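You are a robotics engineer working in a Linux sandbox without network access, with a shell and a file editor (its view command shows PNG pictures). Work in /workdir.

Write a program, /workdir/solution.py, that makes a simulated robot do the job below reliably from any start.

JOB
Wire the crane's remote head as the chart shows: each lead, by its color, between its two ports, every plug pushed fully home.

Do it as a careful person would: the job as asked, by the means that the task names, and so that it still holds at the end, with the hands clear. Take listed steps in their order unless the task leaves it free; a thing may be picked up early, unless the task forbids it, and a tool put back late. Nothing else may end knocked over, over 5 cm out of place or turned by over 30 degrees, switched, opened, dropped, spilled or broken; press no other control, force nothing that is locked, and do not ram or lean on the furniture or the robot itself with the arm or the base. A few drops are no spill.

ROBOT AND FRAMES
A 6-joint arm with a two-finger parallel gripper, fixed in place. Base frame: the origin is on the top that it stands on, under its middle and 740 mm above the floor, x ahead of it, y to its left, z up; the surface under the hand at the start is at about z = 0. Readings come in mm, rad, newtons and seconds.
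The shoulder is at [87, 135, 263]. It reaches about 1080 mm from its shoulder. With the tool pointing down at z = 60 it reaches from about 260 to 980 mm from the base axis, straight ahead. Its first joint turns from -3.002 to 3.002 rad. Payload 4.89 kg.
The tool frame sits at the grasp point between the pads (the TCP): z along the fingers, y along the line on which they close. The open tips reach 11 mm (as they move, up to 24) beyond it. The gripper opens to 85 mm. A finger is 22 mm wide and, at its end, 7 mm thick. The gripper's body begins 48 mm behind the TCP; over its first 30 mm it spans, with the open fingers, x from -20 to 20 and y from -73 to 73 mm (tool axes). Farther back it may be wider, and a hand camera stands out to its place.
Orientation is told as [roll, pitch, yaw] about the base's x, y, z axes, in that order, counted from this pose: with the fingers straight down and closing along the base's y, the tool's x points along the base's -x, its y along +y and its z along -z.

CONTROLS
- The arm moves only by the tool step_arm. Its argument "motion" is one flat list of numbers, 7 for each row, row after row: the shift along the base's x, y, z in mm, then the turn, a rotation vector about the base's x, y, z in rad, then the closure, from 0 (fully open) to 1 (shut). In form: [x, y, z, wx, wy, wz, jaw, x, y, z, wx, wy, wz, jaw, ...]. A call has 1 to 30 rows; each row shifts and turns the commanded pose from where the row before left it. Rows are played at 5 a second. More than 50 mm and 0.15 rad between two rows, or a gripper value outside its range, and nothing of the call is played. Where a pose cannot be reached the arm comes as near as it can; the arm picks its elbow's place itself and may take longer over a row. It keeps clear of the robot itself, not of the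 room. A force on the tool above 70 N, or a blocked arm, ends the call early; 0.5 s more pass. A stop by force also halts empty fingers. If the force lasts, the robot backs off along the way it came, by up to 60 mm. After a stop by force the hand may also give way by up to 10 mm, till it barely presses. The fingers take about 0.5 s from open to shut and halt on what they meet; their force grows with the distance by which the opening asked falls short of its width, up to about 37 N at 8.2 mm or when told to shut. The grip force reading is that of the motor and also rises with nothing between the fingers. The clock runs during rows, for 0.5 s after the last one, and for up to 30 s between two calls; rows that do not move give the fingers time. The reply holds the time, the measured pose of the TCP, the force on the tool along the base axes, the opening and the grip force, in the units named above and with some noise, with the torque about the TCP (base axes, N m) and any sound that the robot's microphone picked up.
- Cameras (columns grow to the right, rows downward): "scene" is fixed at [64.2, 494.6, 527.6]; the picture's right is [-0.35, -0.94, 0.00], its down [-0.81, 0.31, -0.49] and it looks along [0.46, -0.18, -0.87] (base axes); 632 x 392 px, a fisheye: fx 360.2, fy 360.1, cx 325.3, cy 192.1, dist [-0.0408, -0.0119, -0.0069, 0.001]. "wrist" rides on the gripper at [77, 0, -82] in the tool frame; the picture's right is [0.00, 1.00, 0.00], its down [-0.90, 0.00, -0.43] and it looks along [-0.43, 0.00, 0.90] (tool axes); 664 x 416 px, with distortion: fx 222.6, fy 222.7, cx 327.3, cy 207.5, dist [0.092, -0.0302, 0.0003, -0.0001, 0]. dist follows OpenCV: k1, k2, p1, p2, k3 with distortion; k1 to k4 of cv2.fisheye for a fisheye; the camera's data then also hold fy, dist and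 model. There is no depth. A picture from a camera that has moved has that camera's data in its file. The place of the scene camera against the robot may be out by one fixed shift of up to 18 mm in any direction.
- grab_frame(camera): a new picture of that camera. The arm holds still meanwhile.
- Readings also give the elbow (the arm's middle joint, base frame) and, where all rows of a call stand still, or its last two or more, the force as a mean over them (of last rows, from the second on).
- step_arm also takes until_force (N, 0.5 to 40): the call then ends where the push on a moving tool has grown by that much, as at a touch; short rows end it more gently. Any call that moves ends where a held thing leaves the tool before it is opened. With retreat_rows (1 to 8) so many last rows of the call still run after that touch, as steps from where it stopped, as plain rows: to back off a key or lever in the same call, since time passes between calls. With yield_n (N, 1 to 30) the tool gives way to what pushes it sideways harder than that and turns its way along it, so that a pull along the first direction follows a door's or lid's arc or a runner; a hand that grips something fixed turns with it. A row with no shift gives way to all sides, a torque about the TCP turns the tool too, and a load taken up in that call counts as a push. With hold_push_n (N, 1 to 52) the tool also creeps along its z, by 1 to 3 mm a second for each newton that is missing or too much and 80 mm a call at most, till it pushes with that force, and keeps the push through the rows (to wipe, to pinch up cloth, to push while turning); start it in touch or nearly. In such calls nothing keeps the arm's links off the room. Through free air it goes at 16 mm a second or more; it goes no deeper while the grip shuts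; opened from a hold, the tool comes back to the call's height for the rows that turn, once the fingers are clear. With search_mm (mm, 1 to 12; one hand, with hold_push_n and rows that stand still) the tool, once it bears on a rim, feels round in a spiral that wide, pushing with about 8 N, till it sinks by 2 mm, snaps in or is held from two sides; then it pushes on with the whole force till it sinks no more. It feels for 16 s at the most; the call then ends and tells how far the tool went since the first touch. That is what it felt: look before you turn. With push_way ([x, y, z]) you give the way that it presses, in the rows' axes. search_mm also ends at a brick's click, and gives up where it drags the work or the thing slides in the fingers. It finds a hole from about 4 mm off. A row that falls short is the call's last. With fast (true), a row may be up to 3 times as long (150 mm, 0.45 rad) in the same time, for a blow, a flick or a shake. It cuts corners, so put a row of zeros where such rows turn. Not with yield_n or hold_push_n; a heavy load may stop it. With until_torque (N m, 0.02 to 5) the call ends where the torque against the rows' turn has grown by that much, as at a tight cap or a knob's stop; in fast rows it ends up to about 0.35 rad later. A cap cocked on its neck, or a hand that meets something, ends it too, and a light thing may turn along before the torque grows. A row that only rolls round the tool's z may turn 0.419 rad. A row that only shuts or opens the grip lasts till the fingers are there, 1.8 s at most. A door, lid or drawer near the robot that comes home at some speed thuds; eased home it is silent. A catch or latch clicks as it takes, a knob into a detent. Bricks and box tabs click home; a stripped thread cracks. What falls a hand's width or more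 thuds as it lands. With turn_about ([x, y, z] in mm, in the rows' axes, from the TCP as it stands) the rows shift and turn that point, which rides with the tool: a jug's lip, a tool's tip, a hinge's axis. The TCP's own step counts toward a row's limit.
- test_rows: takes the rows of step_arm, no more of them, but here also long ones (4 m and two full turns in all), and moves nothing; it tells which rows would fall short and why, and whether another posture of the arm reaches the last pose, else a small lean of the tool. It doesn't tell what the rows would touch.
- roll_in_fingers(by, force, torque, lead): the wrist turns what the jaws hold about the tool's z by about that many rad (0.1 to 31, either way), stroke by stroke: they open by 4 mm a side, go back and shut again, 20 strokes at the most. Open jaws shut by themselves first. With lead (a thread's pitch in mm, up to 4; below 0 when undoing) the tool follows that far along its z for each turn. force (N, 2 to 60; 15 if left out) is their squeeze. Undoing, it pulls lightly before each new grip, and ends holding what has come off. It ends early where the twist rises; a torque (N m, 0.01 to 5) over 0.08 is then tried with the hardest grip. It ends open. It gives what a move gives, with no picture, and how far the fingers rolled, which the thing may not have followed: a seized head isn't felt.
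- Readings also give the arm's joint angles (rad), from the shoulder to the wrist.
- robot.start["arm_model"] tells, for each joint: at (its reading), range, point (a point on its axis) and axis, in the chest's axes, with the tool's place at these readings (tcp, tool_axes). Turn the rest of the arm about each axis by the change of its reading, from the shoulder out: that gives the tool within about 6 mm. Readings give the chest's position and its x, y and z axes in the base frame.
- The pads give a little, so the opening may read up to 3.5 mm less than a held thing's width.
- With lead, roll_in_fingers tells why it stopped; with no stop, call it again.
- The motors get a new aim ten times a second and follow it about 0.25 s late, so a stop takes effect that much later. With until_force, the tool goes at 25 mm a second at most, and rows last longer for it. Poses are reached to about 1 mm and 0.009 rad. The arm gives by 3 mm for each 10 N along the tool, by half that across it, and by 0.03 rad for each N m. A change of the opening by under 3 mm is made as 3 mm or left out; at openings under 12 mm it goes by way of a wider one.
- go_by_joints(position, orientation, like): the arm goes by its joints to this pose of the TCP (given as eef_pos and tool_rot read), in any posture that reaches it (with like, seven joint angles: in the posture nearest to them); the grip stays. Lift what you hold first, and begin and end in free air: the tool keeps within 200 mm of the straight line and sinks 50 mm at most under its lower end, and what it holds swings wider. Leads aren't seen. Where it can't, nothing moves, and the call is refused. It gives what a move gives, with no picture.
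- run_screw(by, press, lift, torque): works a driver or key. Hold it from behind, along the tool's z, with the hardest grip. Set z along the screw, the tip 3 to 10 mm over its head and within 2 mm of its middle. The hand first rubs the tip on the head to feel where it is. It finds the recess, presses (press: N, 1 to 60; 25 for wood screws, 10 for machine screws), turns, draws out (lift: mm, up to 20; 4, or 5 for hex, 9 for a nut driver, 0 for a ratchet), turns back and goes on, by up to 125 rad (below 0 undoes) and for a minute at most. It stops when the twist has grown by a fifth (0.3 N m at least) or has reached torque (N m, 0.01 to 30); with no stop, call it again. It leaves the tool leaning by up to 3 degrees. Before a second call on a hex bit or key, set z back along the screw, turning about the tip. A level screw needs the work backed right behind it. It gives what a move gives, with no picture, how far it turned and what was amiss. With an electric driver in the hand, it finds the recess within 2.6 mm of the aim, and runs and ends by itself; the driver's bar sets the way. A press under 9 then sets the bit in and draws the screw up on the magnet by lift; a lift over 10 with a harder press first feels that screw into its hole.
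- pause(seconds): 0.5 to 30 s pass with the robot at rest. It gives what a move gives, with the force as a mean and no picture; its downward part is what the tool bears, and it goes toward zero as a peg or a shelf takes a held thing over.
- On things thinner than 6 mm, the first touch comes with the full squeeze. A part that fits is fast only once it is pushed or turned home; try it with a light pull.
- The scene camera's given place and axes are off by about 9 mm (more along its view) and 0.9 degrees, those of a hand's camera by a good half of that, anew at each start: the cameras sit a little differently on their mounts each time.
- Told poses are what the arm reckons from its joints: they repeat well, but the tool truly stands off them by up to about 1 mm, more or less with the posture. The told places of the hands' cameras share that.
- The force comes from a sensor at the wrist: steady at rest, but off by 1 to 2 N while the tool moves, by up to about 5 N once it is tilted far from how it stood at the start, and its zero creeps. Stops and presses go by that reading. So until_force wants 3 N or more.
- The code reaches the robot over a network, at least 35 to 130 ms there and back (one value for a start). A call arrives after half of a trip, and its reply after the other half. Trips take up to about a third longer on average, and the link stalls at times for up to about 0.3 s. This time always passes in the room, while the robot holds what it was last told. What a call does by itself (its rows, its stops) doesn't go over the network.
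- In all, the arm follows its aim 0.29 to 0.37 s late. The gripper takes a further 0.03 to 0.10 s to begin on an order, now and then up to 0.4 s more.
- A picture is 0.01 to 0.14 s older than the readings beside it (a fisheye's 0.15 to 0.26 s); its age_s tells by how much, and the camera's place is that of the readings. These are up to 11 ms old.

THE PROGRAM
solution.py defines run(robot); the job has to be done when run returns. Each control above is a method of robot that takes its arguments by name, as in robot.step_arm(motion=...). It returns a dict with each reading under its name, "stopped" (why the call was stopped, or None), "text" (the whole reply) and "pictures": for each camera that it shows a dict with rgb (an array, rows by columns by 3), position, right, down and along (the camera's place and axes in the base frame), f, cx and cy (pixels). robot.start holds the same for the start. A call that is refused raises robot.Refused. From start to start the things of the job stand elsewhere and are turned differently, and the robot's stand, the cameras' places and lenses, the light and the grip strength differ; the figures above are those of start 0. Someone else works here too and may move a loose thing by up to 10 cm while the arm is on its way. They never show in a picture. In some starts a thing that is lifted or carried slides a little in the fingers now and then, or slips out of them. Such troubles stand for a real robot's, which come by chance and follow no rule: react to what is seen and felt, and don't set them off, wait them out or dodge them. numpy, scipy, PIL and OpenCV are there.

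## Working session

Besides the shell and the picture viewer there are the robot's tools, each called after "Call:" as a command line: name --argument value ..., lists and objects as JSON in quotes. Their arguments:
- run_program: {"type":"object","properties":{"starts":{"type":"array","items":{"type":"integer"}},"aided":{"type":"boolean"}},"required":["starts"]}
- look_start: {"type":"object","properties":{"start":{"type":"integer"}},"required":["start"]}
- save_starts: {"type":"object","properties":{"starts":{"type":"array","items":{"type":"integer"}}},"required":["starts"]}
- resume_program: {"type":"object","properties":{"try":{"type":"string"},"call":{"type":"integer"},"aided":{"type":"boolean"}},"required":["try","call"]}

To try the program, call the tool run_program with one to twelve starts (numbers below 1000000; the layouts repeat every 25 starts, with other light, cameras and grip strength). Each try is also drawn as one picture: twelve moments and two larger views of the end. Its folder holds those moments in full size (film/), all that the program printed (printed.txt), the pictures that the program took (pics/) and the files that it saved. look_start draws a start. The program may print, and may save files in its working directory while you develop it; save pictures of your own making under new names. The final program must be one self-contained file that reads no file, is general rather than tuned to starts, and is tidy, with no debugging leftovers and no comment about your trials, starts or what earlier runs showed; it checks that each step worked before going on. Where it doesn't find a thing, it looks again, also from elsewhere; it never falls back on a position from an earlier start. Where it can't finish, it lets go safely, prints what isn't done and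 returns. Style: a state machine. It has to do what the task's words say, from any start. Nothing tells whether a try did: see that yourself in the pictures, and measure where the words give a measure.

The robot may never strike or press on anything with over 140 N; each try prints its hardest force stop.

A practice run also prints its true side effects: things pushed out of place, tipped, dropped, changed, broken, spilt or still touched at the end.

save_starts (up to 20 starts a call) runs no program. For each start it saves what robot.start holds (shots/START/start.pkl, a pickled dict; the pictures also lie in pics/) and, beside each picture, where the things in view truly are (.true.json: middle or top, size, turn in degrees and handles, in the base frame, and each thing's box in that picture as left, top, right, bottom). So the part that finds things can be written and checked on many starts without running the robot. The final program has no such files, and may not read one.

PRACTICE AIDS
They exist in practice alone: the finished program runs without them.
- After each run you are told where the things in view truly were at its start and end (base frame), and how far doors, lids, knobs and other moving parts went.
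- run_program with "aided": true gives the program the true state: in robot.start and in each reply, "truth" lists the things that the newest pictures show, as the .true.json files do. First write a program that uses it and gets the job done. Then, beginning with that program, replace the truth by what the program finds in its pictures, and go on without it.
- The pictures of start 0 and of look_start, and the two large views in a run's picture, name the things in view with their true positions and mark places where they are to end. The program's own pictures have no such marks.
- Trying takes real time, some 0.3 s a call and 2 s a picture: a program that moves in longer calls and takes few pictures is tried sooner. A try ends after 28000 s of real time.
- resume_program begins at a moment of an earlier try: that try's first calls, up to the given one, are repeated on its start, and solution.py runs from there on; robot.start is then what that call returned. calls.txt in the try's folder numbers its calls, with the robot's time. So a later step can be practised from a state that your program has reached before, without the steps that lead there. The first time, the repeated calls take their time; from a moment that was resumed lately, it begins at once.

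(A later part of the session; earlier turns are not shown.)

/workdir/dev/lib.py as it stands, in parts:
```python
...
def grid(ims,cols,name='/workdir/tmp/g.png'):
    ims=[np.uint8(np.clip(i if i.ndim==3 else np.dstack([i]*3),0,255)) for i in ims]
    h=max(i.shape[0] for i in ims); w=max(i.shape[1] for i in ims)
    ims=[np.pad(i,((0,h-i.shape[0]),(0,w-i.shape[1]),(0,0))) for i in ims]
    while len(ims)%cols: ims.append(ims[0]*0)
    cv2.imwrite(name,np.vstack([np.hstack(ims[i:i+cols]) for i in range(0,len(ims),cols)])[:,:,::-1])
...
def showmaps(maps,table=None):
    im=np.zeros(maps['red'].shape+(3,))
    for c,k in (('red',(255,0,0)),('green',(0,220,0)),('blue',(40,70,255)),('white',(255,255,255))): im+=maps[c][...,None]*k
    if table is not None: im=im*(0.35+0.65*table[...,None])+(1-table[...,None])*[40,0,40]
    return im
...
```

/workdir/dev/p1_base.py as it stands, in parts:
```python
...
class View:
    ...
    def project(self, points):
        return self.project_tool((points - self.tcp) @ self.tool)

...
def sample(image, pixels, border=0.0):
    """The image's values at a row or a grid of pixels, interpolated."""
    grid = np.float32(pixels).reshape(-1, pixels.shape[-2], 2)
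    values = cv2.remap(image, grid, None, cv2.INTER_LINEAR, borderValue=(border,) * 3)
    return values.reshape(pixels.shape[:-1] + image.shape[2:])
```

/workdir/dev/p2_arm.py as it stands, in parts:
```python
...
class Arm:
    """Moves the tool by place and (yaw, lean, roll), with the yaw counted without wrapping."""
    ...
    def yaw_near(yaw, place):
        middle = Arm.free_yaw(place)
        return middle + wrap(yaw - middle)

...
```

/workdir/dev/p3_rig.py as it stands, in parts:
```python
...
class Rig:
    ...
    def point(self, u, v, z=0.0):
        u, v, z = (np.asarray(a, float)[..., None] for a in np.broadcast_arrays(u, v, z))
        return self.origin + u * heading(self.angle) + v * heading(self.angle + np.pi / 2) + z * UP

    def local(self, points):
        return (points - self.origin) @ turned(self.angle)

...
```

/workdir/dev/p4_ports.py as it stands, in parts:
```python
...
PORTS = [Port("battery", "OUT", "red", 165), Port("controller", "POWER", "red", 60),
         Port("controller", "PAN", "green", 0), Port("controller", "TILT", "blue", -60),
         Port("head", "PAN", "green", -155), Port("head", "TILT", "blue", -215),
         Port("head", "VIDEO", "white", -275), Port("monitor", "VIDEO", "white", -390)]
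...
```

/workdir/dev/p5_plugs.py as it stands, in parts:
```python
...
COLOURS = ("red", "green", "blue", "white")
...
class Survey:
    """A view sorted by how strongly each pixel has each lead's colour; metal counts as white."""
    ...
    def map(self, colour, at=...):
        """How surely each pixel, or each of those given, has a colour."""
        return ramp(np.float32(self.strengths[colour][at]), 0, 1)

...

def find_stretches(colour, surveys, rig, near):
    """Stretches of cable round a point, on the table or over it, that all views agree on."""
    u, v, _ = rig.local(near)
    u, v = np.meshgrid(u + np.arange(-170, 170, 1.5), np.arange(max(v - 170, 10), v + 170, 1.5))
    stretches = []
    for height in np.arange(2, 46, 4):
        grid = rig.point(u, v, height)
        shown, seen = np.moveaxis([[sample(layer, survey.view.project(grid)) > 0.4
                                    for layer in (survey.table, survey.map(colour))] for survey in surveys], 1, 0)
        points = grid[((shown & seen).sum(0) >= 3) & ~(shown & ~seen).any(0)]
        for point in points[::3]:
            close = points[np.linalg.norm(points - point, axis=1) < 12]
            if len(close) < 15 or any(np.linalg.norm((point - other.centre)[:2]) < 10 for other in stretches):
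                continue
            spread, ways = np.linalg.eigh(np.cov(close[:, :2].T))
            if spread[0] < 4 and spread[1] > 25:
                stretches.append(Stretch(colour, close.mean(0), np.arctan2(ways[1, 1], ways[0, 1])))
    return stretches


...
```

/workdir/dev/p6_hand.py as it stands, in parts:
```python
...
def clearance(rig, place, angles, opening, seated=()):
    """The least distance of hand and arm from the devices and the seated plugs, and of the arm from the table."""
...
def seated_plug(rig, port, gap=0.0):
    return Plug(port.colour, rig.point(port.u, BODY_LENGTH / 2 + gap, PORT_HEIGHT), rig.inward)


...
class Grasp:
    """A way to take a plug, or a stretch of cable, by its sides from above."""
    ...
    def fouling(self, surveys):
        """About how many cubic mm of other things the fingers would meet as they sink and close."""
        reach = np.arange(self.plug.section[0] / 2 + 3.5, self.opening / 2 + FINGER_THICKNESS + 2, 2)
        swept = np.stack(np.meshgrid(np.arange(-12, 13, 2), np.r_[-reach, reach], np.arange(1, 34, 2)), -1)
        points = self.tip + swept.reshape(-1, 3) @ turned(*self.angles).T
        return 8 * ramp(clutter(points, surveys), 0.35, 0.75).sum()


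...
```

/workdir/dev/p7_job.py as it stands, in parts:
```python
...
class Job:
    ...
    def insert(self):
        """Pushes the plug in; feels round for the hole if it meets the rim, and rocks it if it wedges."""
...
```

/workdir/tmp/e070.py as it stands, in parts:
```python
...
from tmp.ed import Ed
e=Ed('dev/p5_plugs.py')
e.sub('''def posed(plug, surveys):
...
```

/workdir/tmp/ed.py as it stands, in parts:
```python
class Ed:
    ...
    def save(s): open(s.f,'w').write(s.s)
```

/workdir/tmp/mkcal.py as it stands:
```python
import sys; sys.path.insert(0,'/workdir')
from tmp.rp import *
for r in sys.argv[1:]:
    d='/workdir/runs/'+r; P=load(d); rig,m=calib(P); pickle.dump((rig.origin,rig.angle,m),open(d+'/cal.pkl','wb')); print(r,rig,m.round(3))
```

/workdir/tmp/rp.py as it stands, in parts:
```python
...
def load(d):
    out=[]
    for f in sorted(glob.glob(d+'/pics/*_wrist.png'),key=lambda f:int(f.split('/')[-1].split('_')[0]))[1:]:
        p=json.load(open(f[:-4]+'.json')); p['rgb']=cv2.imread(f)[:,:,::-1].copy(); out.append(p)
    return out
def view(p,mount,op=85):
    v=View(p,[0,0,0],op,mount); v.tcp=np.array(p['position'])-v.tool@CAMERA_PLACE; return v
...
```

Call:
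run_program --starts '[510,511,512,513,514,515,516,517,519,520,521,522]'

```text
start 510: the program ran to its end; ended at 1017 s after 659 calls; force stops 0; side effects: none; picture: runs/080_start510/film.png
truly, at the start (base frame, mm): red lead middle [293.0, -830.0, 3.0]; red plug middle [363.0, -744.0, 7.0], turned -33.0 degrees; red plug middle [320.0, -716.0, 7.0], turned -33.0 degrees; green lead middle [350.0, -709.0, 7.0]; green plug middle [334.0, -639.0, 7.0], turned -28.0 degrees; green plug middle [288.0, -614.0, 7.0], turned -28.0 degrees; blue lead middle [449.0, -298.0, 3.0]; blue plug middle [450.0, -429.0, 7.0], turned 169.0 degrees; blue plug middle [399.0, -419.0, 7.0], turned 169.0 degrees; white lead middle [389.0, -459.0, 3.0]; white plug middle [359.0, -570.0, 6.0], turned 152.0 degrees; white plug middle [313.0, -546.0, 6.0], turned 152.0 degrees; wiring chart middle [-16.0, -544.0, 183.0], turned 88.0 degrees
truly, at the end (base frame, mm): red lead middle [348.0, -807.0, 23.0]; red plug middle [241.0, -750.0, 40.0], turned 90.0 degrees; red plug middle [241.0, -855.0, 40.0], turned 90.0 degrees; green lead middle [284.0, -588.0, 28.0]; green plug middle [239.0, -535.0, 40.0], turned 90.0 degrees; green plug middle [240.0, -690.0, 40.0], turned 90.0 degrees; blue lead middle [362.0, -551.0, 25.0]; blue plug middle [239.0, -475.0, 40.0], turned -90.0 degrees; blue plug middle [240.0, -630.0, 40.0], turned -90.0 degrees; white lead middle [349.0, -358.0, 22.0]; white plug middle [242.0, -415.0, 40.0], turned 90.0 degrees; white plug middle [242.0, -300.0, 40.0], turned 90.0 degrees
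All eight plugs are home.

start 511: the program ran to its end; ended at 858 s after 526 calls; force stops 0; side effects: none; picture: runs/080_start511/film.png
truly, at the start (base frame, mm): red lead middle [325.0, -862.0, 4.0]; red plug middle [331.0, -747.0, 7.0], turned 9.0 degrees; red plug middle [281.0, -756.0, 7.0], turned 8.0 degrees; green lead middle [327.0, -760.0, 3.0]; green plug middle [365.0, -634.0, 7.0], turned -5.0 degrees; green plug middle [313.0, -629.0, 7.0], turned -5.0 degrees; blue lead middle [385.0, -283.0, 3.0]; blue plug middle [431.0, -406.0, 7.0], turned -171.0 degrees; blue plug middle [380.0, -414.0, 7.0], turned -171.0 degrees; white lead middle [381.0, -473.0, 3.0]; white plug middle [441.0, -573.0, 7.0], turned 174.0 degrees; white plug middle [390.0, -568.0, 7.0], turned 174.0 degrees; wiring chart middle [-19.0, -570.0, 183.0], turned 90.0 degrees
truly, at the end (base frame, mm): red lead middle [350.0, -802.0, 22.0]; green lead middle [361.0, -618.0, 19.0]; green plug middle [239.0, -535.0, 40.0], turned 90.0 degrees; green plug middle [239.0, -690.0, 40.0], turned 90.0 degrees; blue lead middle [362.0, -551.0, 24.0]; blue plug middle [240.0, -475.0, 40.0], turned -90.0 degrees; blue plug middle [239.0, -630.0, 40.0], turned -90.0 degrees; white lead middle [342.0, -332.0, 22.0]; white plug middle [241.0, -415.0, 40.0], turned 90.0 degrees; white plug middle [242.0, -300.0, 40.0], turned 90.0 degrees
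All eight plugs are home.

start 512: the program ran to its end; ended at 717 s after 484 calls; force stops 0; side effects: none; picture: runs/080_start512/film.png
truly, at the start (base frame, mm): red lead middle [189.0, -778.0, 3.0]; red plug middle [256.0, -686.0, 7.0], turned -26.0 degrees; red plug middle [209.0, -663.0, 7.0], turned -26.0 degrees; green lead middle [295.0, -681.0, 3.0]; green plug middle [319.0, -554.0, 7.0], turned -4.0 degrees; green plug middle [268.0, -551.0, 7.0], turned -4.0 degrees; blue lead middle [436.0, -482.0, 3.0]; blue plug middle [428.0, -613.0, 7.0], turned 165.0 degrees; blue plug middle [377.0, -599.0, 7.0], turned 165.0 degrees; white lead middle [223.0, -293.0, 3.0]; white plug middle [224.0, -408.0, 7.0], turned 167.0 degrees; white plug middle [173.0, -397.0, 7.0], turned 167.0 degrees
truly, at the end (base frame, mm): red lead middle [250.0, -798.0, 22.0]; red plug middle [141.0, -750.0, 40.0], turned 90.0 degrees; red plug middle [141.0, -855.0, 40.0], turned 90.0 degrees; green lead middle [262.0, -609.0, 20.0]; green plug middle [139.0, -535.0, 40.0], turned 90.0 degrees; green plug middle [139.0, -690.0, 40.0], turned 90.0 degrees; blue lead middle [262.0, -552.0, 21.0]; blue plug middle [139.0, -630.0, 40.0], turned 90.0 degrees; blue plug middle [139.0, -475.0, 40.0], turned 90.0 degrees; white lead middle [249.0, -358.0, 21.0]; white plug middle [141.0, -415.0, 40.0], turned 90.0 degrees; white plug middle [142.0, -300.0, 40.0], turned 90.0 degrees
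All eight plugs are home.

start 513: the program ran to its end; ended at 720 s after 465 calls; force stops 0; side effects: none; picture: runs/080_start513/film.png
truly, at the start (base frame, mm): red lead middle [330.0, -724.0, 3.0]; red plug middle [362.0, -613.0, 7.0], turned -3.0 degrees; red plug middle [310.0, -610.0, 7.0], turned -3.0 degrees; green lead middle [520.0, -769.0, 3.0]; green plug middle [493.0, -640.0, 7.0], turned 23.0 degrees; green plug middle [445.0, -661.0, 7.0], turned 23.0 degrees; blue lead middle [393.0, -357.0, 4.0]; blue plug middle [362.0, -477.0, 7.0], turned 150.0 degrees; blue plug middle [323.0, -471.0, 7.0], turned 160.0 degrees; white lead middle [434.0, -450.0, 5.0]; white plug middle [468.0, -565.0, 7.0], turned -175.0 degrees; white plug middle [416.0, -558.0, 7.0], turned -173.0 degrees; wiring chart middle [-19.0, -570.0, 183.0], turned 90.0 degrees
truly, at the end (base frame, mm): red lead middle [350.0, -803.0, 22.0]; red plug middle [241.0, -750.0, 40.0], turned 90.0 degrees; green lead middle [362.0, -614.0, 21.0]; green plug middle [239.0, -535.0, 40.0], turned 90.0 degrees; green plug middle [239.0, -690.0, 40.0], turned 90.0 degrees; blue lead middle [362.0, -552.0, 20.0]; blue plug middle [239.0, -630.0, 40.0], turned 90.0 degrees; blue plug middle [239.0, -475.0, 40.0], turned 90.0 degrees; white lead middle [348.0, -359.0, 20.0]; white plug middle [241.0, -415.0, 40.0], turned 90.0 degrees; white plug middle [241.0, -300.0, 40.0], turned 90.0 degrees
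All eight plugs are home.

start 514: the program ran to its end; ended at 731 s after 485 calls; force stops 0; side effects: none; picture: runs/080_start514/film.png
truly, at the start (base frame, mm): red lead middle [393.0, -731.0, 3.0]; red plug middle [358.0, -622.0, 7.0], turned 31.0 degrees; red plug middle [313.0, -648.0, 7.0], turned 30.0 degrees; green lead middle [394.0, -804.0, 5.0]; green plug middle [481.0, -706.0, 7.0], turned -29.0 degrees; green plug middle [437.0, -679.0, 7.0], turned -32.0 degrees; blue lead middle [426.0, -487.0, 3.0]; blue plug middle [453.0, -616.0, 7.0], turned -180.0 degrees; blue plug middle [401.0, -616.0, 7.0], turned -180.0 degrees; white lead middle [347.0, -322.0, 3.0]; white plug middle [327.0, -435.0, 7.0], turned 157.0 degrees; white plug middle [279.0, -415.0, 7.0], turned 157.0 degrees
truly, at the end (base frame, mm): red lead middle [350.0, -803.0, 22.0]; red plug middle [241.0, -750.0, 40.0], turned 90.0 degrees; red plug middle [241.0, -855.0, 40.0], turned 90.0 degrees; green lead middle [362.0, -614.0, 21.0]; green plug middle [239.0, -535.0, 40.0], turned 90.0 degrees; green plug middle [239.0, -690.0, 40.0], turned 90.0 degrees; blue lead middle [362.0, -552.0, 20.0]; blue plug middle [239.0, -630.0, 40.0], turned 90.0 degrees; blue plug middle [240.0, -475.0, 40.0], turned 90.0 degrees; white lead middle [349.0, -358.0, 22.0]; white plug middle [241.0, -415.0, 40.0], turned 90.0 degrees; white plug middle [241.0, -300.0, 40.0], turned 90.0 degrees
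All eight plugs are home.

start 515: the program ran to its end; ended at 2781 s after 1808 calls; force stops 0; side effects: none; picture: runs/080_start515/film.png
truly, at the start (base frame, mm): red lead middle [303.0, -865.0, 3.0]; red plug middle [379.0, -778.0, 6.0], turned -28.0 degrees; red plug middle [333.0, -754.0, 6.0], turned -28.0 degrees; green lead middle [433.0, -835.0, 3.0]; green plug middle [456.0, -706.0, 7.0], turned 1.0 degrees; green plug middle [404.0, -707.0, 7.0], turned 1.0 degrees; blue lead middle [283.0, -381.0, 4.0]; blue plug middle [353.0, -484.0, 7.0], turned -146.0 degrees; blue plug middle [310.0, -513.0, 7.0], turned -146.0 degrees; white lead middle [305.0, -495.0, 3.0]; white plug middle [336.0, -606.0, 6.0], turned -178.0 degrees; white plug middle [284.0, -608.0, 6.0], turned -178.0 degrees; wiring chart middle [-19.0, -570.0, 183.0], turned 90.0 degrees
truly, at the end (base frame, mm): red lead middle [350.0, -803.0, 22.0]; red plug middle [241.0, -750.0, 40.0], turned 90.0 degrees; red plug middle [241.0, -855.0, 40.0], turned 90.0 degrees; green lead middle [362.0, -613.0, 20.0]; green plug middle [239.0, -535.0, 40.0], turned 90.0 degrees; green plug middle [239.0, -690.0, 40.0], turned 90.0 degrees; blue lead middle [358.0, -569.0, 19.0]; blue plug middle [239.0, -630.0, 40.0], turned 90.0 degrees; blue plug middle [239.0, -475.0, 40.0], turned 90.0 degrees; white lead middle [337.0, -353.0, 25.0]; white plug middle [242.0, -300.0, 40.0], turned 90.0 degrees; white plug middle [241.0, -415.0, 40.0], turned 90.0 degrees
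All eight plugs are home.

start 516: the program ran to its end; ended at 814 s after 529 calls; force stops 0; side effects: none; picture: runs/080_start516/film.png
truly, at the start (base frame, mm): red lead middle [279.0, -851.0, 3.0]; red plug middle [296.0, -737.0, 7.0], turned 4.0 degrees; red plug middle [244.0, -741.0, 7.0], turned 4.0 degrees; green lead middle [293.0, -686.0, 3.0]; green plug middle [291.0, -590.0, 7.0], turned -24.0 degrees; green plug middle [243.0, -569.0, 7.0], turned -24.0 degrees; blue lead middle [419.0, -366.0, 3.0]; blue plug middle [409.0, -497.0, 7.0], turned 164.0 degrees; blue plug middle [359.0, -483.0, 7.0], turned 164.0 degrees; white lead middle [282.0, -395.0, 3.0]; white plug middle [308.0, -507.0, 7.0], turned 180.0 degrees; white plug middle [256.0, -506.0, 7.0], turned 180.0 degrees
truly, at the end (base frame, mm): red lead middle [298.0, -802.0, 22.0]; red plug middle [189.0, -750.0, 40.0], turned 90.0 degrees; red plug middle [189.0, -855.0, 40.0], turned 90.0 degrees; green lead middle [293.0, -622.0, 21.0]; green plug middle [187.0, -690.0, 40.0], turned 90.0 degrees; green plug middle [187.0, -535.0, 40.0], turned 90.0 degrees; blue lead middle [310.0, -551.0, 20.0]; blue plug middle [187.0, -630.0, 40.0], turned 90.0 degrees; blue plug middle [187.0, -475.0, 40.0], turned 90.0 degrees; white lead middle [297.0, -357.0, 22.0]; white plug middle [189.0, -415.0, 40.0], turned 90.0 degrees; white plug middle [189.0, -300.0, 40.0], turned 90.0 degrees
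All eight plugs are home.

start 517: the program ran to its end; ended at 1058 s after 636 calls; force stops 0; side effects: none; picture: runs/080_start517/film.png
truly, at the start (base frame, mm): red lead middle [288.0, -849.0, 3.0]; red plug middle [344.0, -749.0, 7.0], turned -18.0 degrees; red plug middle [295.0, -734.0, 7.0], turned -18.0 degrees; green lead middle [430.0, -826.0, 3.0]; green plug middle [464.0, -699.0, 7.0], turned -4.0 degrees; green plug middle [412.0, -696.0, 7.0], turned -4.0 degrees; blue lead middle [414.0, -367.0, 3.0]; blue plug middle [495.0, -471.0, 7.0], turned -154.0 degrees; blue plug middle [448.0, -494.0, 7.0], turned -154.0 degrees; white lead middle [401.0, -463.0, 4.0]; white plug middle [413.0, -577.0, 7.0], turned 172.0 degrees; white plug middle [361.0, -570.0, 7.0], turned 172.0 degrees; wiring chart middle [-19.0, -570.0, 183.0], turned 90.0 degrees
truly, at the end (base frame, mm): red lead middle [349.0, -800.0, 20.0]; red plug middle [241.0, -750.0, 40.0], turned 90.0 degrees; red plug middle [241.0, -855.0, 40.0], turned 90.0 degrees; green lead middle [310.0, -578.0, 16.0]; green plug middle [239.0, -690.0, 40.0], turned 90.0 degrees; green plug middle [240.0, -535.0, 40.0], turned 90.0 degrees; blue lead middle [361.0, -549.0, 25.0]; blue plug middle [239.0, -475.0, 40.0], turned -90.0 degrees; blue plug middle [239.0, -630.0, 40.0], turned -90.0 degrees; white lead middle [349.0, -360.0, 22.0]; white plug middle [242.0, -415.0, 40.0], turned 90.0 degrees; white plug middle [241.0, -300.0, 40.0], turned 90.0 degrees
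All eight plugs are home.

start 519: the program ran to its end; ended at 867 s after 537 calls; force stops 0; side effects: none; picture: runs/080_start519/film.png
truly, at the start (base frame, mm): red lead middle [291.0, -826.0, 3.0]; red plug middle [342.0, -723.0, 6.0], turned -14.0 degrees; red plug middle [291.0, -710.0, 6.0], turned -14.0 degrees; green lead middle [464.0, -822.0, 3.0]; green plug middle [479.0, -691.0, 7.0], turned 5.0 degrees; green plug middle [427.0, -696.0, 7.0], turned 5.0 degrees; blue lead middle [325.0, -346.0, 3.0]; blue plug middle [403.0, -444.0, 7.0], turned -143.0 degrees; blue plug middle [362.0, -476.0, 7.0], turned -143.0 degrees; white lead middle [372.0, -498.0, 7.0]; white plug middle [339.0, -599.0, 6.0], turned 147.0 degrees; white plug middle [296.0, -571.0, 6.0], turned 147.0 degrees; wiring chart middle [-19.0, -570.0, 183.0], turned 90.0 degrees
truly, at the end (base frame, mm): red lead middle [350.0, -802.0, 22.0]; red plug middle [241.0, -750.0, 40.0], turned 90.0 degrees; red plug middle [241.0, -855.0, 40.0], turned 90.0 degrees; green lead middle [362.0, -614.0, 20.0]; green plug middle [239.0, -535.0, 40.0], turned 90.0 degrees; green plug middle [239.0, -690.0, 40.0], turned 90.0 degrees; blue lead middle [360.0, -538.0, 25.0]; blue plug middle [239.0, -475.0, 40.0], turned -90.0 degrees; blue plug middle [239.0, -630.0, 40.0], turned -90.0 degrees; white lead middle [343.0, -359.0, 20.0]; white plug middle [241.0, -415.0, 40.0], turned 90.0 degrees; white plug middle [241.0, -300.0, 40.0], turned 90.0 degrees
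All eight plugs are home.

start 520: the program ran to its end; ended at 1089 s after 645 calls; force stops 0; side effects: none; picture: runs/080_start520/film.png
truly, at the start (base frame, mm): red lead middle [682.0, 269.0, 5.0]; red plug middle [587.0, 322.0, 7.0], turned 65.0 degrees; red plug middle [565.0, 275.0, 7.0], turned 65.0 degrees; green lead middle [816.0, 358.0, 3.0]; green plug middle [704.0, 428.0, 7.0], turned 70.0 degrees; green plug middle [686.0, 379.0, 7.0], turned 70.0 degrees; blue lead middle [330.0, 379.0, 4.0]; blue plug middle [444.0, 436.0, 7.0], turned -83.0 degrees; blue plug middle [465.0, 387.0, 7.0], turned -79.0 degrees; white lead middle [372.0, 352.0, 3.0]; white plug middle [486.0, 333.0, 7.0], turned -113.0 degrees; white plug middle [465.0, 285.0, 7.0], turned -113.0 degrees; wiring chart middle [605.0, -14.0, 183.0], turned 178.0 degrees
truly, at the end (base frame, mm): red lead middle [741.0, 349.0, 22.0]; red plug middle [700.0, 242.0, 40.0], turned -180.0 degrees; red plug middle [805.0, 242.0, 40.0], turned -180.0 degrees; green lead middle [559.0, 361.0, 21.0]; green plug middle [640.0, 240.0, 40.0], turned 0.0 degrees; green plug middle [485.0, 240.0, 40.0], turned 0.0 degrees; blue lead middle [501.0, 362.0, 20.0]; blue plug middle [580.0, 240.0, 40.0], turned -180.0 degrees; blue plug middle [425.0, 240.0, 40.0], turned -180.0 degrees; white lead middle [307.0, 349.0, 22.0]; white plug middle [365.0, 242.0, 40.0], turned -180.0 degrees; white plug middle [250.0, 242.0, 40.0], turned -180.0 degrees
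All eight plugs are home.

start 521: the program ran to its end; ended at 792 s after 493 calls; force stops 0; side effects: none; picture: runs/080_start521/film.png
truly, at the start (base frame, mm): red lead middle [766.0, 287.0, 3.0]; red plug middle [664.0, 335.0, 7.0], turned 75.0 degrees; red plug middle [650.0, 285.0, 7.0], turned 75.0 degrees; green lead middle [691.0, 365.0, 3.0]; green plug middle [586.0, 436.0, 7.0], turned 59.0 degrees; green plug middle [559.0, 391.0, 7.0], turned 59.0 degrees; blue lead middle [291.0, 346.0, 4.0]; blue plug middle [374.0, 446.0, 7.0], turned -55.0 degrees; blue plug middle [409.0, 407.0, 7.0], turned -50.0 degrees; white lead middle [264.0, 309.0, 6.0]; white plug middle [378.0, 339.0, 7.0], turned -84.0 degrees; white plug middle [373.0, 286.0, 7.0], turned -86.0 degrees; wiring chart middle [520.0, -18.0, 183.0], turned -180.0 degrees
truly, at the end (base frame, mm): red lead middle [748.0, 350.0, 22.0]; red plug middle [700.0, 242.0, 40.0], turned 180.0 degrees; red plug middle [805.0, 242.0, 40.0], turned -180.0 degrees; green lead middle [556.0, 362.0, 19.0]; green plug middle [485.0, 240.0, 40.0], turned 180.0 degrees; green plug middle [640.0, 240.0, 40.0], turned -180.0 degrees; blue lead middle [496.0, 361.0, 20.0]; blue plug middle [580.0, 240.0, 40.0], turned -180.0 degrees; blue plug middle [425.0, 240.0, 40.0], turned 180.0 degrees; white lead middle [304.0, 304.0, 18.0]; white plug middle [250.0, 242.0, 40.0], turned -180.0 degrees; white plug middle [365.0, 242.0, 40.0], turned -180.0 degrees
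All eight plugs are home.

start 522: the program ran to its end; ended at 964 s after 558 calls; force stops 0; side effects: none; picture: runs/080_start522/film.png
truly, at the start (base frame, mm): red lead middle [364.0, -764.0, 3.0]; red plug middle [344.0, -647.0, 7.0], turned 36.0 degrees; red plug middle [302.0, -678.0, 7.0], turned 36.0 degrees; green lead middle [421.0, -855.0, 3.0]; green plug middle [467.0, -732.0, 7.0], turned -9.0 degrees; green plug middle [415.0, -723.0, 7.0], turned -9.0 degrees; blue lead middle [401.0, -347.0, 4.0]; blue plug middle [404.0, -478.0, 7.0], turned 170.0 degrees; blue plug middle [353.0, -469.0, 7.0], turned 168.0 degrees; white lead middle [367.0, -459.0, 3.0]; white plug middle [384.0, -572.0, 7.0], turned 175.0 degrees; white plug middle [332.0, -568.0, 7.0], turned 175.0 degrees; wiring chart middle [-18.0, -586.0, 183.0], turned 89.0 degrees
truly, at the end (base frame, mm): red lead middle [347.0, -820.0, 22.0]; red plug middle [241.0, -750.0, 40.0], turned 90.0 degrees; red plug middle [241.0, -855.0, 40.0], turned 90.0 degrees; green lead middle [361.0, -612.0, 18.0]; green plug middle [239.0, -535.0, 40.0], turned 90.0 degrees; green plug middle [240.0, -690.0, 40.0], turned 90.0 degrees; blue lead middle [362.0, -553.0, 22.0]; blue plug middle [240.0, -475.0, 40.0], turned -90.0 degrees; blue plug middle [239.0, -630.0, 40.0], turned -90.0 degrees; white lead middle [349.0, -357.0, 22.0]; white plug middle [242.0, -415.0, 40.0], turned 91.0 degrees; white plug middle [241.0, -300.0, 40.0], turned 90.0 degrees
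All eight plugs are home.
```

```bash
cd /workdir && python tmp/mkcal.py 080_start515 && python tmp/seq.py 080_start515 | tr '\n' '|' | sed 's/\.\.*/./g'
```

```text
080_start515 Rig(origin=array([ 2.30913909e+02, -6.90206117e+02, -3.32538178e-01]), angle=np.float64(-1.569520943043108)) [1.315e+00 2.041e+00 2.720e-01 4.000e-03 2.000e-03 2.000e-03]
|S16[35]. c19(128,140). P21(113,37) c22(71,99) g23(72,99) P24(95,78)|S25[79]. c28(45,167). g34(91,150)|S35[109]. P38(64,42) c39(-32,88). g41(71,118) P42(-10,79)|S43[146]. c46(-252,113). g50(-215,121)|S51[175]. c54(-152,131). P56(-2,22) c57(-85,62) g58(-91,57)|S59[208]. c62(-144,293). g66(-177,133) P67(-320,77)|S68[249]. c71(-10,294).|S74[261]. c80(-328,133).|S83[305]. c86(-9,295).|S89[317]. c95(-327,31).|S98[350]. c101(-10,295).|S104[362]. c110(-328,74).|S113[395]. c116(-10,295).|S119[407]. c125(-334,410).|S131[446]. c134(-12,296).|S137[458]. c143(-328,31).|S146[491]. c149(-11,296).|S152[503]. c158(-339,418).|S164[542]. c167(-12,296).|S170[554]. c176(-328,133).|S179[587]. c182(-8,295).|S185[599]. c191(-337,416).|S197[638]. c200(-6,294).|S203[650]. c209(-338,418).|S215[689]. c218(-10,296).|S221[701]. c227(-336,416).|S233[740]. c236(-10,296).|S239[752]. c245(-334,411).|S251[791]. c254(-11,296).|S257[803]. c263(-335,412).|S269[842]. c272(-10,296).|S275[854]. c281(-339,417).|S287[893]. c290(-9,296).|S293[905]. c299(-328,31).|S302[938]. c305(-11,297).|S308[950]. c314(-338,416).|S320[1000]. c323(-11,295).|S326[1012]. c332(-338,417).|S338[1062]. c341(-10,296).|S344[1074]. c350(-328,31).|S353[1107]. c356(-11,296).|S359[1119]. c365(-338,417).|S371[1158]. c374(-10,295).|S377[1170]. c383(-328,133).|S386[1214]. c389(-9,295).|S392[1226]. c398(-328,31).|S401[1270]. c404(-10,295).|S407[1282]. c413(-338,418).|S419[1321]. c422(-10,295).|S425[1333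]. c431(-327,133).|S434[1377]. c437(-9,296).|S440[1389]. c446(-334,411).|S452[1439]. c455(-8,295).|S458[1451]. c464(-328,73).|S467[1495]. P470(-403,-4) c471(-458,60). g473(-436,46) P474(-205,78)|S475[1538]. c478(69,243). P483(-70,78)|S484[1579]. c488(40,239). P492(-85,78)|S493[1620]. c499(-207,391). g503(-4,311) P504(-130,79)|S505[1668]. c509(-209,335). P513(-144,78).|
```

```bash
cd /workdir && python tmp/seq.py 080_start515 t 43,51,59,68,119,452,467,475 && cp tmp/g.png tmp/g1.png && python tmp/seq.py 080_start515 p 63,66,67,80,81,82,95,110,470
```

```text
(no output)
```

View /workdir/tmp/g1.png

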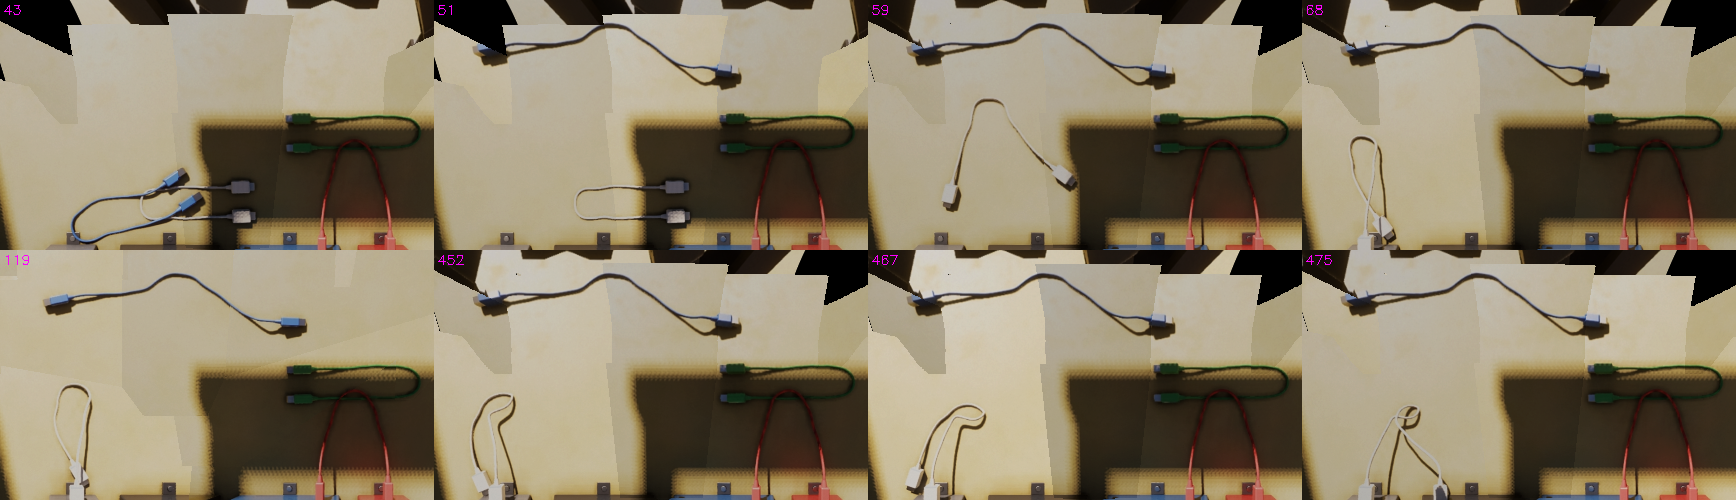

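View /workdir/tmp/g.png

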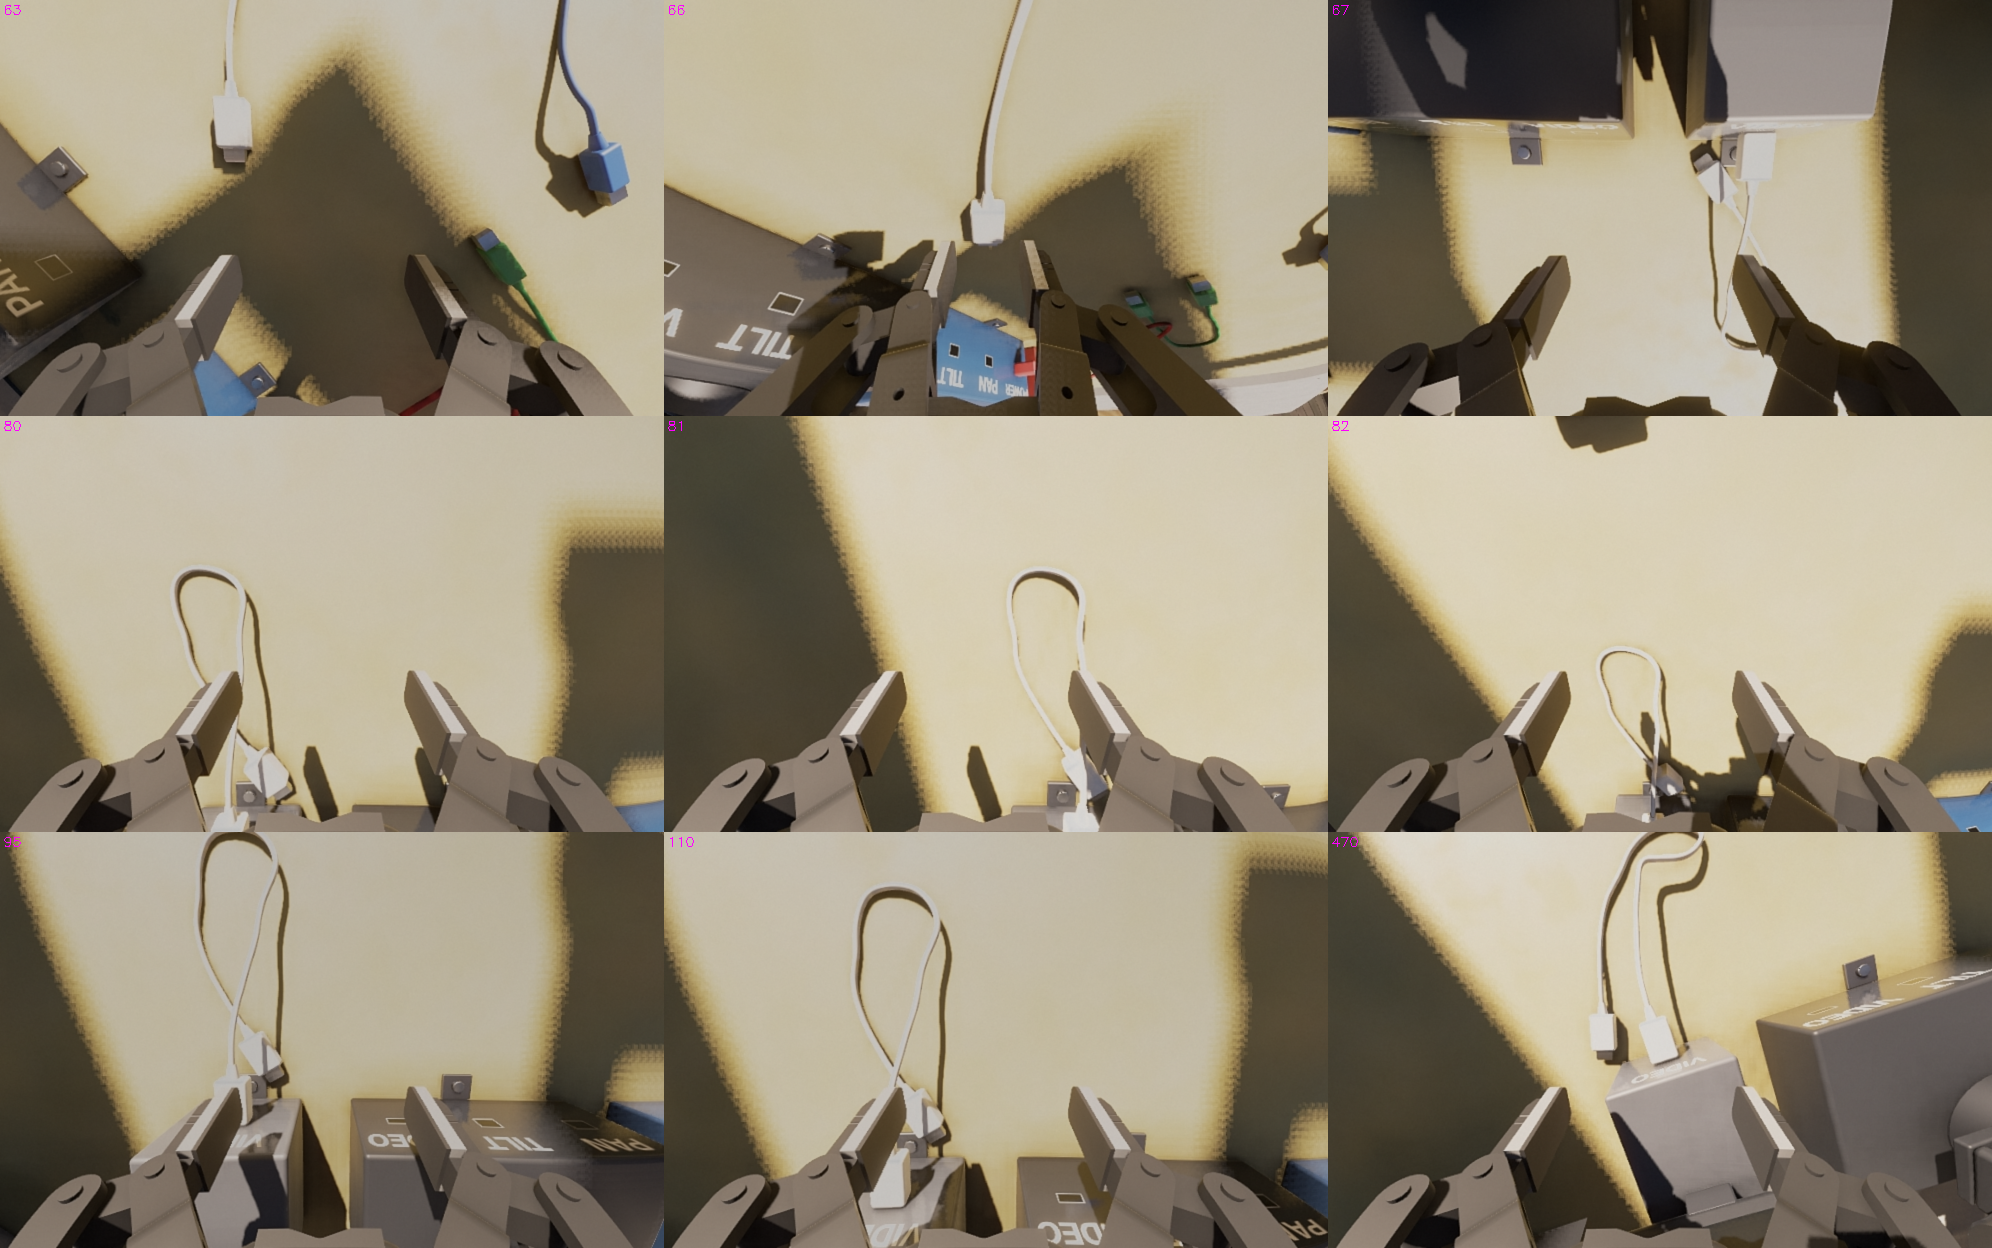

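```bash
cd /workdir && cat > tmp/a515.py <<'E'
import sys; sys.path.insert(0,'/workdir')
from tmp.rp import *
np.set_printoptions(suppress=True,linewidth=200)
d='/workdir/runs/080_start515'; P=load(d); o,a,m=pickle.load(open(d+'/cal.pkl','rb')); rig=Rig(o,a)
V=[view(p,m) for p in P]; ims=[]
port=PORTS[-1]; anchor=seated_plug(rig,port).centre
for c,v in ((80,216),(95,96),(110,156),(125,None),(176,216)):
    C=[Survey(V[i],rig) for i in range(c,c+3)]
    print(c,[rig.local(s.view.place).round(0).tolist() for s in C])
    pt=rig.point(-390,v or 156,0); S=find_stretches('white',C,rig,pt)
    for s in S:
        g=Grasp(s,Arm.yaw_near(s.yaw,s.centre),0.,0.,0.,.3,22.)
        print('   ',rig.local(s.centre).round(0),'d%.0f'%np.linalg.norm(s.centre-anchor),'f%.0f'%g.fouling(C),'c%.0f'%clearance(rig,g.place,g.angles,22,[port]))
    if c<130:
        for s in C: ims.append(showmaps({k:s.map(k) for k in COLOURS},s.table))
grid([cv2.resize(np.uint8(i),None,fx=.7,fy=.7,interpolation=cv2.INTER_AREA) for i in ims],3)
E
python tmp/a515.py; awk '$1>=261 && $1<=398' runs/080_start515/calls.txt | awk '{printf "%s:%s%s ",$1,int($2),substr($4,1,1)}'
```

```text
80 [[-326.0, 187.0, 169.0], [-450.0, 188.0, 169.0], [-388.0, 293.0, 159.0]]
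    [-422.  194.    2.] d184 f0 c74
    [-412.  195.    2.] d184 f0 c75
95 [[-326.0, 85.0, 188.0], [-449.0, 80.0, 181.0], [-386.0, 173.0, 160.0]]
    [-373.   37.   18.] d35 f8071 c-10
110 [[-326.0, 128.0, 170.0], [-449.0, 127.0, 170.0], [-387.0, 233.0, 160.0]]
125 [[-389.0, 411.0, 171.0], [-386.0, 287.0, 171.0], [-492.0, 348.0, 171.0]]
    [-364.  185.    2.] d175 f104 c65
    [-404.  194.    2.] d182 f15 c74
    [-374.  193.    2.] d182 f149 c72
    [-394.  197.    2.] d185 f252 c77
    [-381.  200.    6.] d187 f414 c78
176 [[-326.0, 188.0, 170.0], [-450.0, 188.0, 170.0], [-388.0, 293.0, 159.0]]
    [-405.  192.    2.] d181 f0 c73
    [-395.  198.    2.] d186 f0 c77
    [-381.  197.    6.] d185 f0 c77
261:434g 262:437s 263:437g 264:440s 265:440g 266:444s 267:444g 268:447s 269:447g 270:449s 271:449g 272:450t 273:457s 274:460s 275:461s 276:462s 277:464s 278:465s 279:466s 280:468s 281:469s 282:470s 283:472s 284:473s 285:474s 286:476s 287:477s 288:477g 289:479s 290:479g 291:481s 292:481g 293:481t 294:485s 295:487s 296:489s 297:490s 298:492s 299:494s 300:498s 301:500s 302:501s 303:503s 304:507s 305:507g 306:509s 307:509g 308:511s 309:511g 310:515s 311:515g 312:517s 313:517g 314:518s 315:518g 316:523s 317:523g 318:525s 319:526g 320:528s 321:528g 322:533s 323:533g 324:535s 325:535g 326:538s 327:538g 328:539t 329:546s 330:549s 331:550s 332:551s 333:553s 334:554s 335:555s 336:557s 337:558s 338:559s 339:560s 340:562s 341:563s 342:564s 343:566s 344:566g 345:568s 346:568g 347:569s 348:570g 349:576s 350:576g 351:578s 352:578g 353:580s 354:580g 355:585s 356:585g 357:586s 358:587g 359:588s 360:588g 361:592s 362:592g 363:595s 364:596g 365:598s 366:598g 367:603s 368:603g 369:606s 370:606g 371:609s 372:609g 373:610t 374:616s 375:619s 376:621s 377:622s 378:623s 379:624s 380:626s 381:627s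 382:628s 383:630s 384:631s 385:632s 386:633s 387:635s 388:636s 389:637g 390:638s 391:638g 392:640s 393:640g 394:647s 395:647g 396:649s 397:649g 398:651s 
```

View /workdir/tmp/g.png

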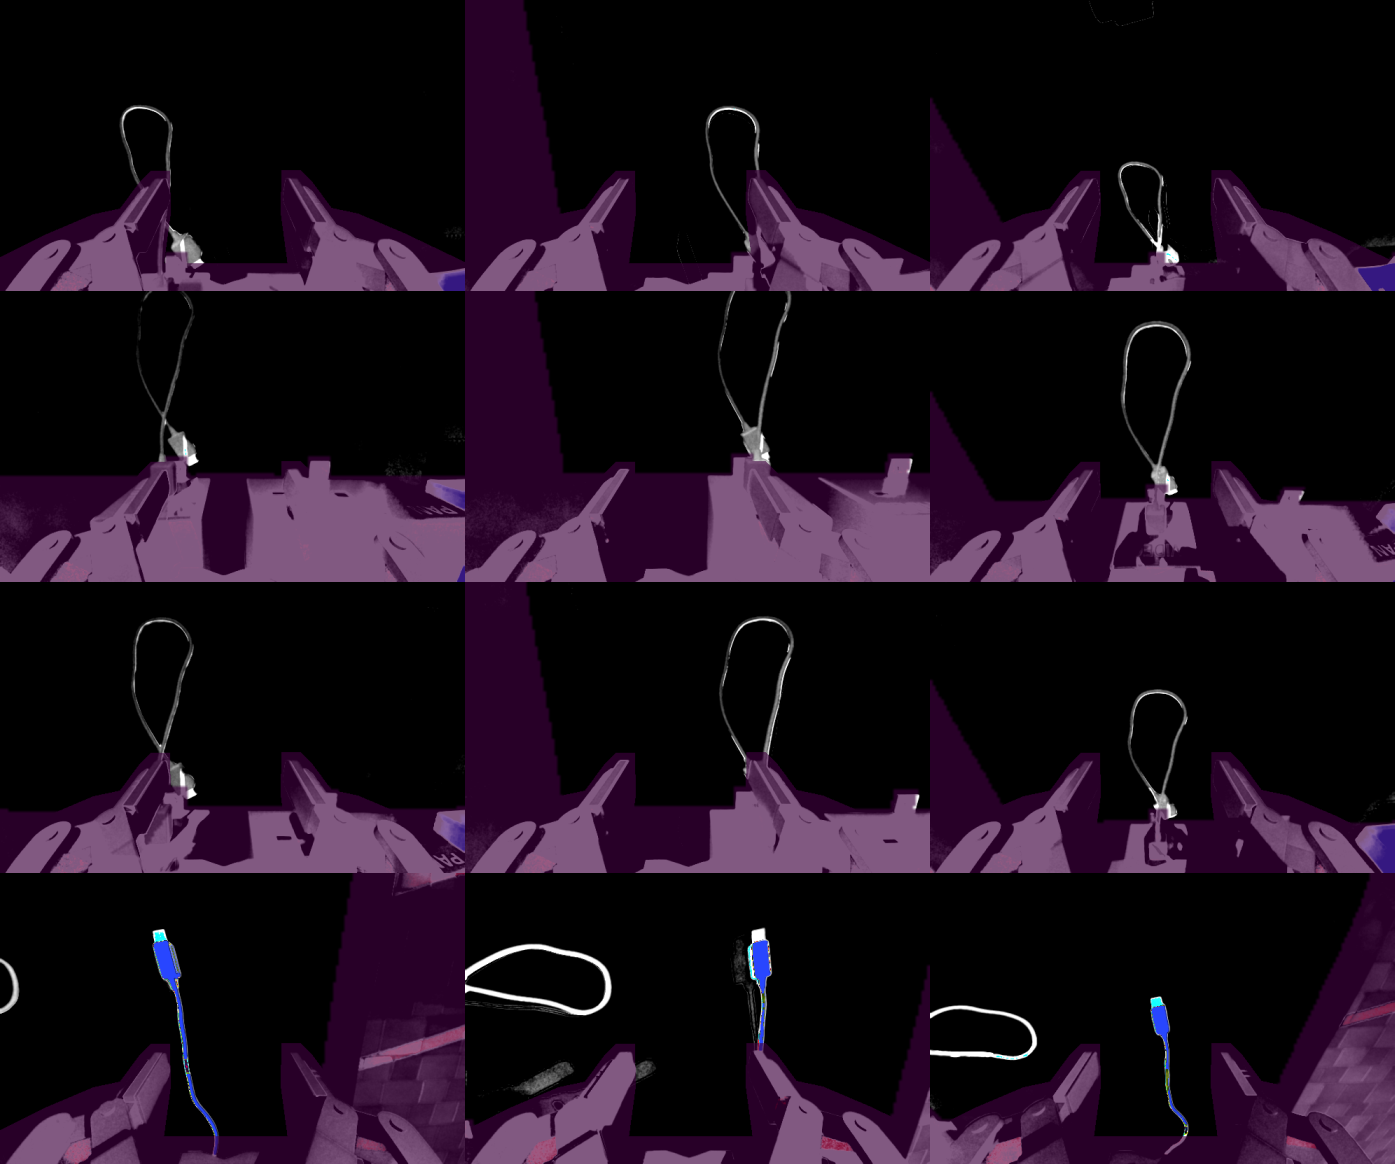

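```bash
cd /workdir && cat > tmp/e081.py <<'E'
import sys; sys.path.insert(0,'/workdir')
from tmp.ed import Ed
e=Ed('dev/p5_plugs.py')
e.sub('''def find_stretches(colour, surveys, rig, near):
    """Stretches of cable round a point, on the table or over it, that all views agree on."""
''','''def find_stretches(colour, surveys, rig, near, level):
    """Stretches of cable round a point, on the table or over it, that all views show above a level of sureness."""
''')
e.sub('''        shown, seen = np.moveaxis([[sample(layer, survey.view.project(grid)) > 0.4
                                    for layer in (survey.table, survey.map(colour))] for survey in surveys], 1, 0)
''','''        shown, seen = np.moveaxis([[sample(layer, survey.view.project(grid)) > least
                                    for layer, least in ((survey.table, 0.4), (survey.map(colour), level))]
                                   for survey in surveys], 1, 0)
''')
e.save()
E
python tmp/e081.py; cat > tmp/a515.py <<'E'
import sys; sys.path.insert(0,'/workdir')
from tmp.rp import *
np.set_printoptions(suppress=True,linewidth=200)
d='/workdir/runs/080_start515'; P=load(d); o,a,m=pickle.load(open(d+'/cal.pkl','rb')); rig=Rig(o,a)
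V=[view(p,m) for p in P]; ims=[]
port=PORTS[-1]; anchor=seated_plug(rig,port).centre
for c,v in ((80,216),(95,96),(110,156),(143,96),(464,156)):
    C=[Survey(V[i],rig) for i in range(c,c+3)]
    for lv in (.4,.25,.12):
        pt=rig.point(-390,v,0); S=find_stretches('white',C,rig,pt,lv); o=[]
        for s in S:
            if not(s.centre[2]<15 or np.linalg.norm(s.centre-anchor)>150): continue
            g=Grasp(s,Arm.yaw_near(s.yaw,s.centre),0.,0.,0.,.3,22.); f=g.fouling(C)
            if f<500 and clearance(rig,g.place,g.angles,22,[port])>2.5: o.append('(%.0f,%.0f,%.0f)'%tuple(rig.local(s.centre)))
        print(c,lv,len(S),' '.join(o))
E
python tmp/a515.py
```

```text
80 0.4 2 (-422,194,2) (-412,195,2)
80 0.25 11 (-429,129,2) (-435,174,2) (-432,187,2) (-402,192,2) (-422,194,2) (-387,179,6) (-394,188,6) (-386,167,10) (-387,154,14)
80 0.12 14 (-428,124,2) (-430,136,2) (-432,147,2) (-433,156,2) (-435,170,2) (-434,181,2) (-429,190,2) (-402,193,2) (-418,195,2) (-388,181,6) (-394,189,6) (-385,168,10) (-387,150,14)
95 0.4 1 
95 0.25 9 (-396,68,6) (-401,76,6) (-405,83,6)
95 0.12 13 (-400,74,2) (-405,82,2) (-408,90,6) (-412,98,6) (-362,174,10) (-368,155,14)
110 0.4 0 
110 0.25 10 (-406,84,2) (-405,194,2) (-394,199,2) (-385,199,2) (-367,157,14)
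110 0.12 21 (-408,88,2) (-413,100,2) (-418,113,2) (-421,127,2) (-422,139,2) (-420,151,2) (-418,163,2) (-416,173,2) (-411,186,2) (-404,195,2) (-394,199,2) (-383,199,2) (-367,190,6) (-362,169,10) (-362,179,10) (-368,153,14)
143 0.4 1 
143 0.25 7 (-397,69,6) (-364,164,10)
143 0.12 17 (-396,67,2) (-402,78,2) (-408,89,2) (-421,140,2) (-419,151,2) (-417,164,2) (-415,176,2) (-364,163,10) (-362,171,10) (-369,152,14)
464 0.4 1 (-403,181,2)
464 0.25 19 (-454,91,2) (-455,101,2) (-454,114,2) (-452,125,2) (-448,135,2) (-443,144,2) (-437,156,2) (-431,165,2) (-421,175,2) (-410,180,2) (-398,182,2) (-452,82,6) (-397,154,10) (-388,160,10) (-408,149,14)
464 0.12 24 (-453,81,2) (-455,94,2) (-455,105,2) (-454,114,2) (-452,124,2) (-448,135,2) (-443,144,2) (-438,155,2) (-431,165,2) (-422,174,2) (-411,180,2) (-387,181,2) (-398,183,2) (-448,64,6) (-382,168,6) (-400,153,10) (-390,158,10) (-408,149,14)
```

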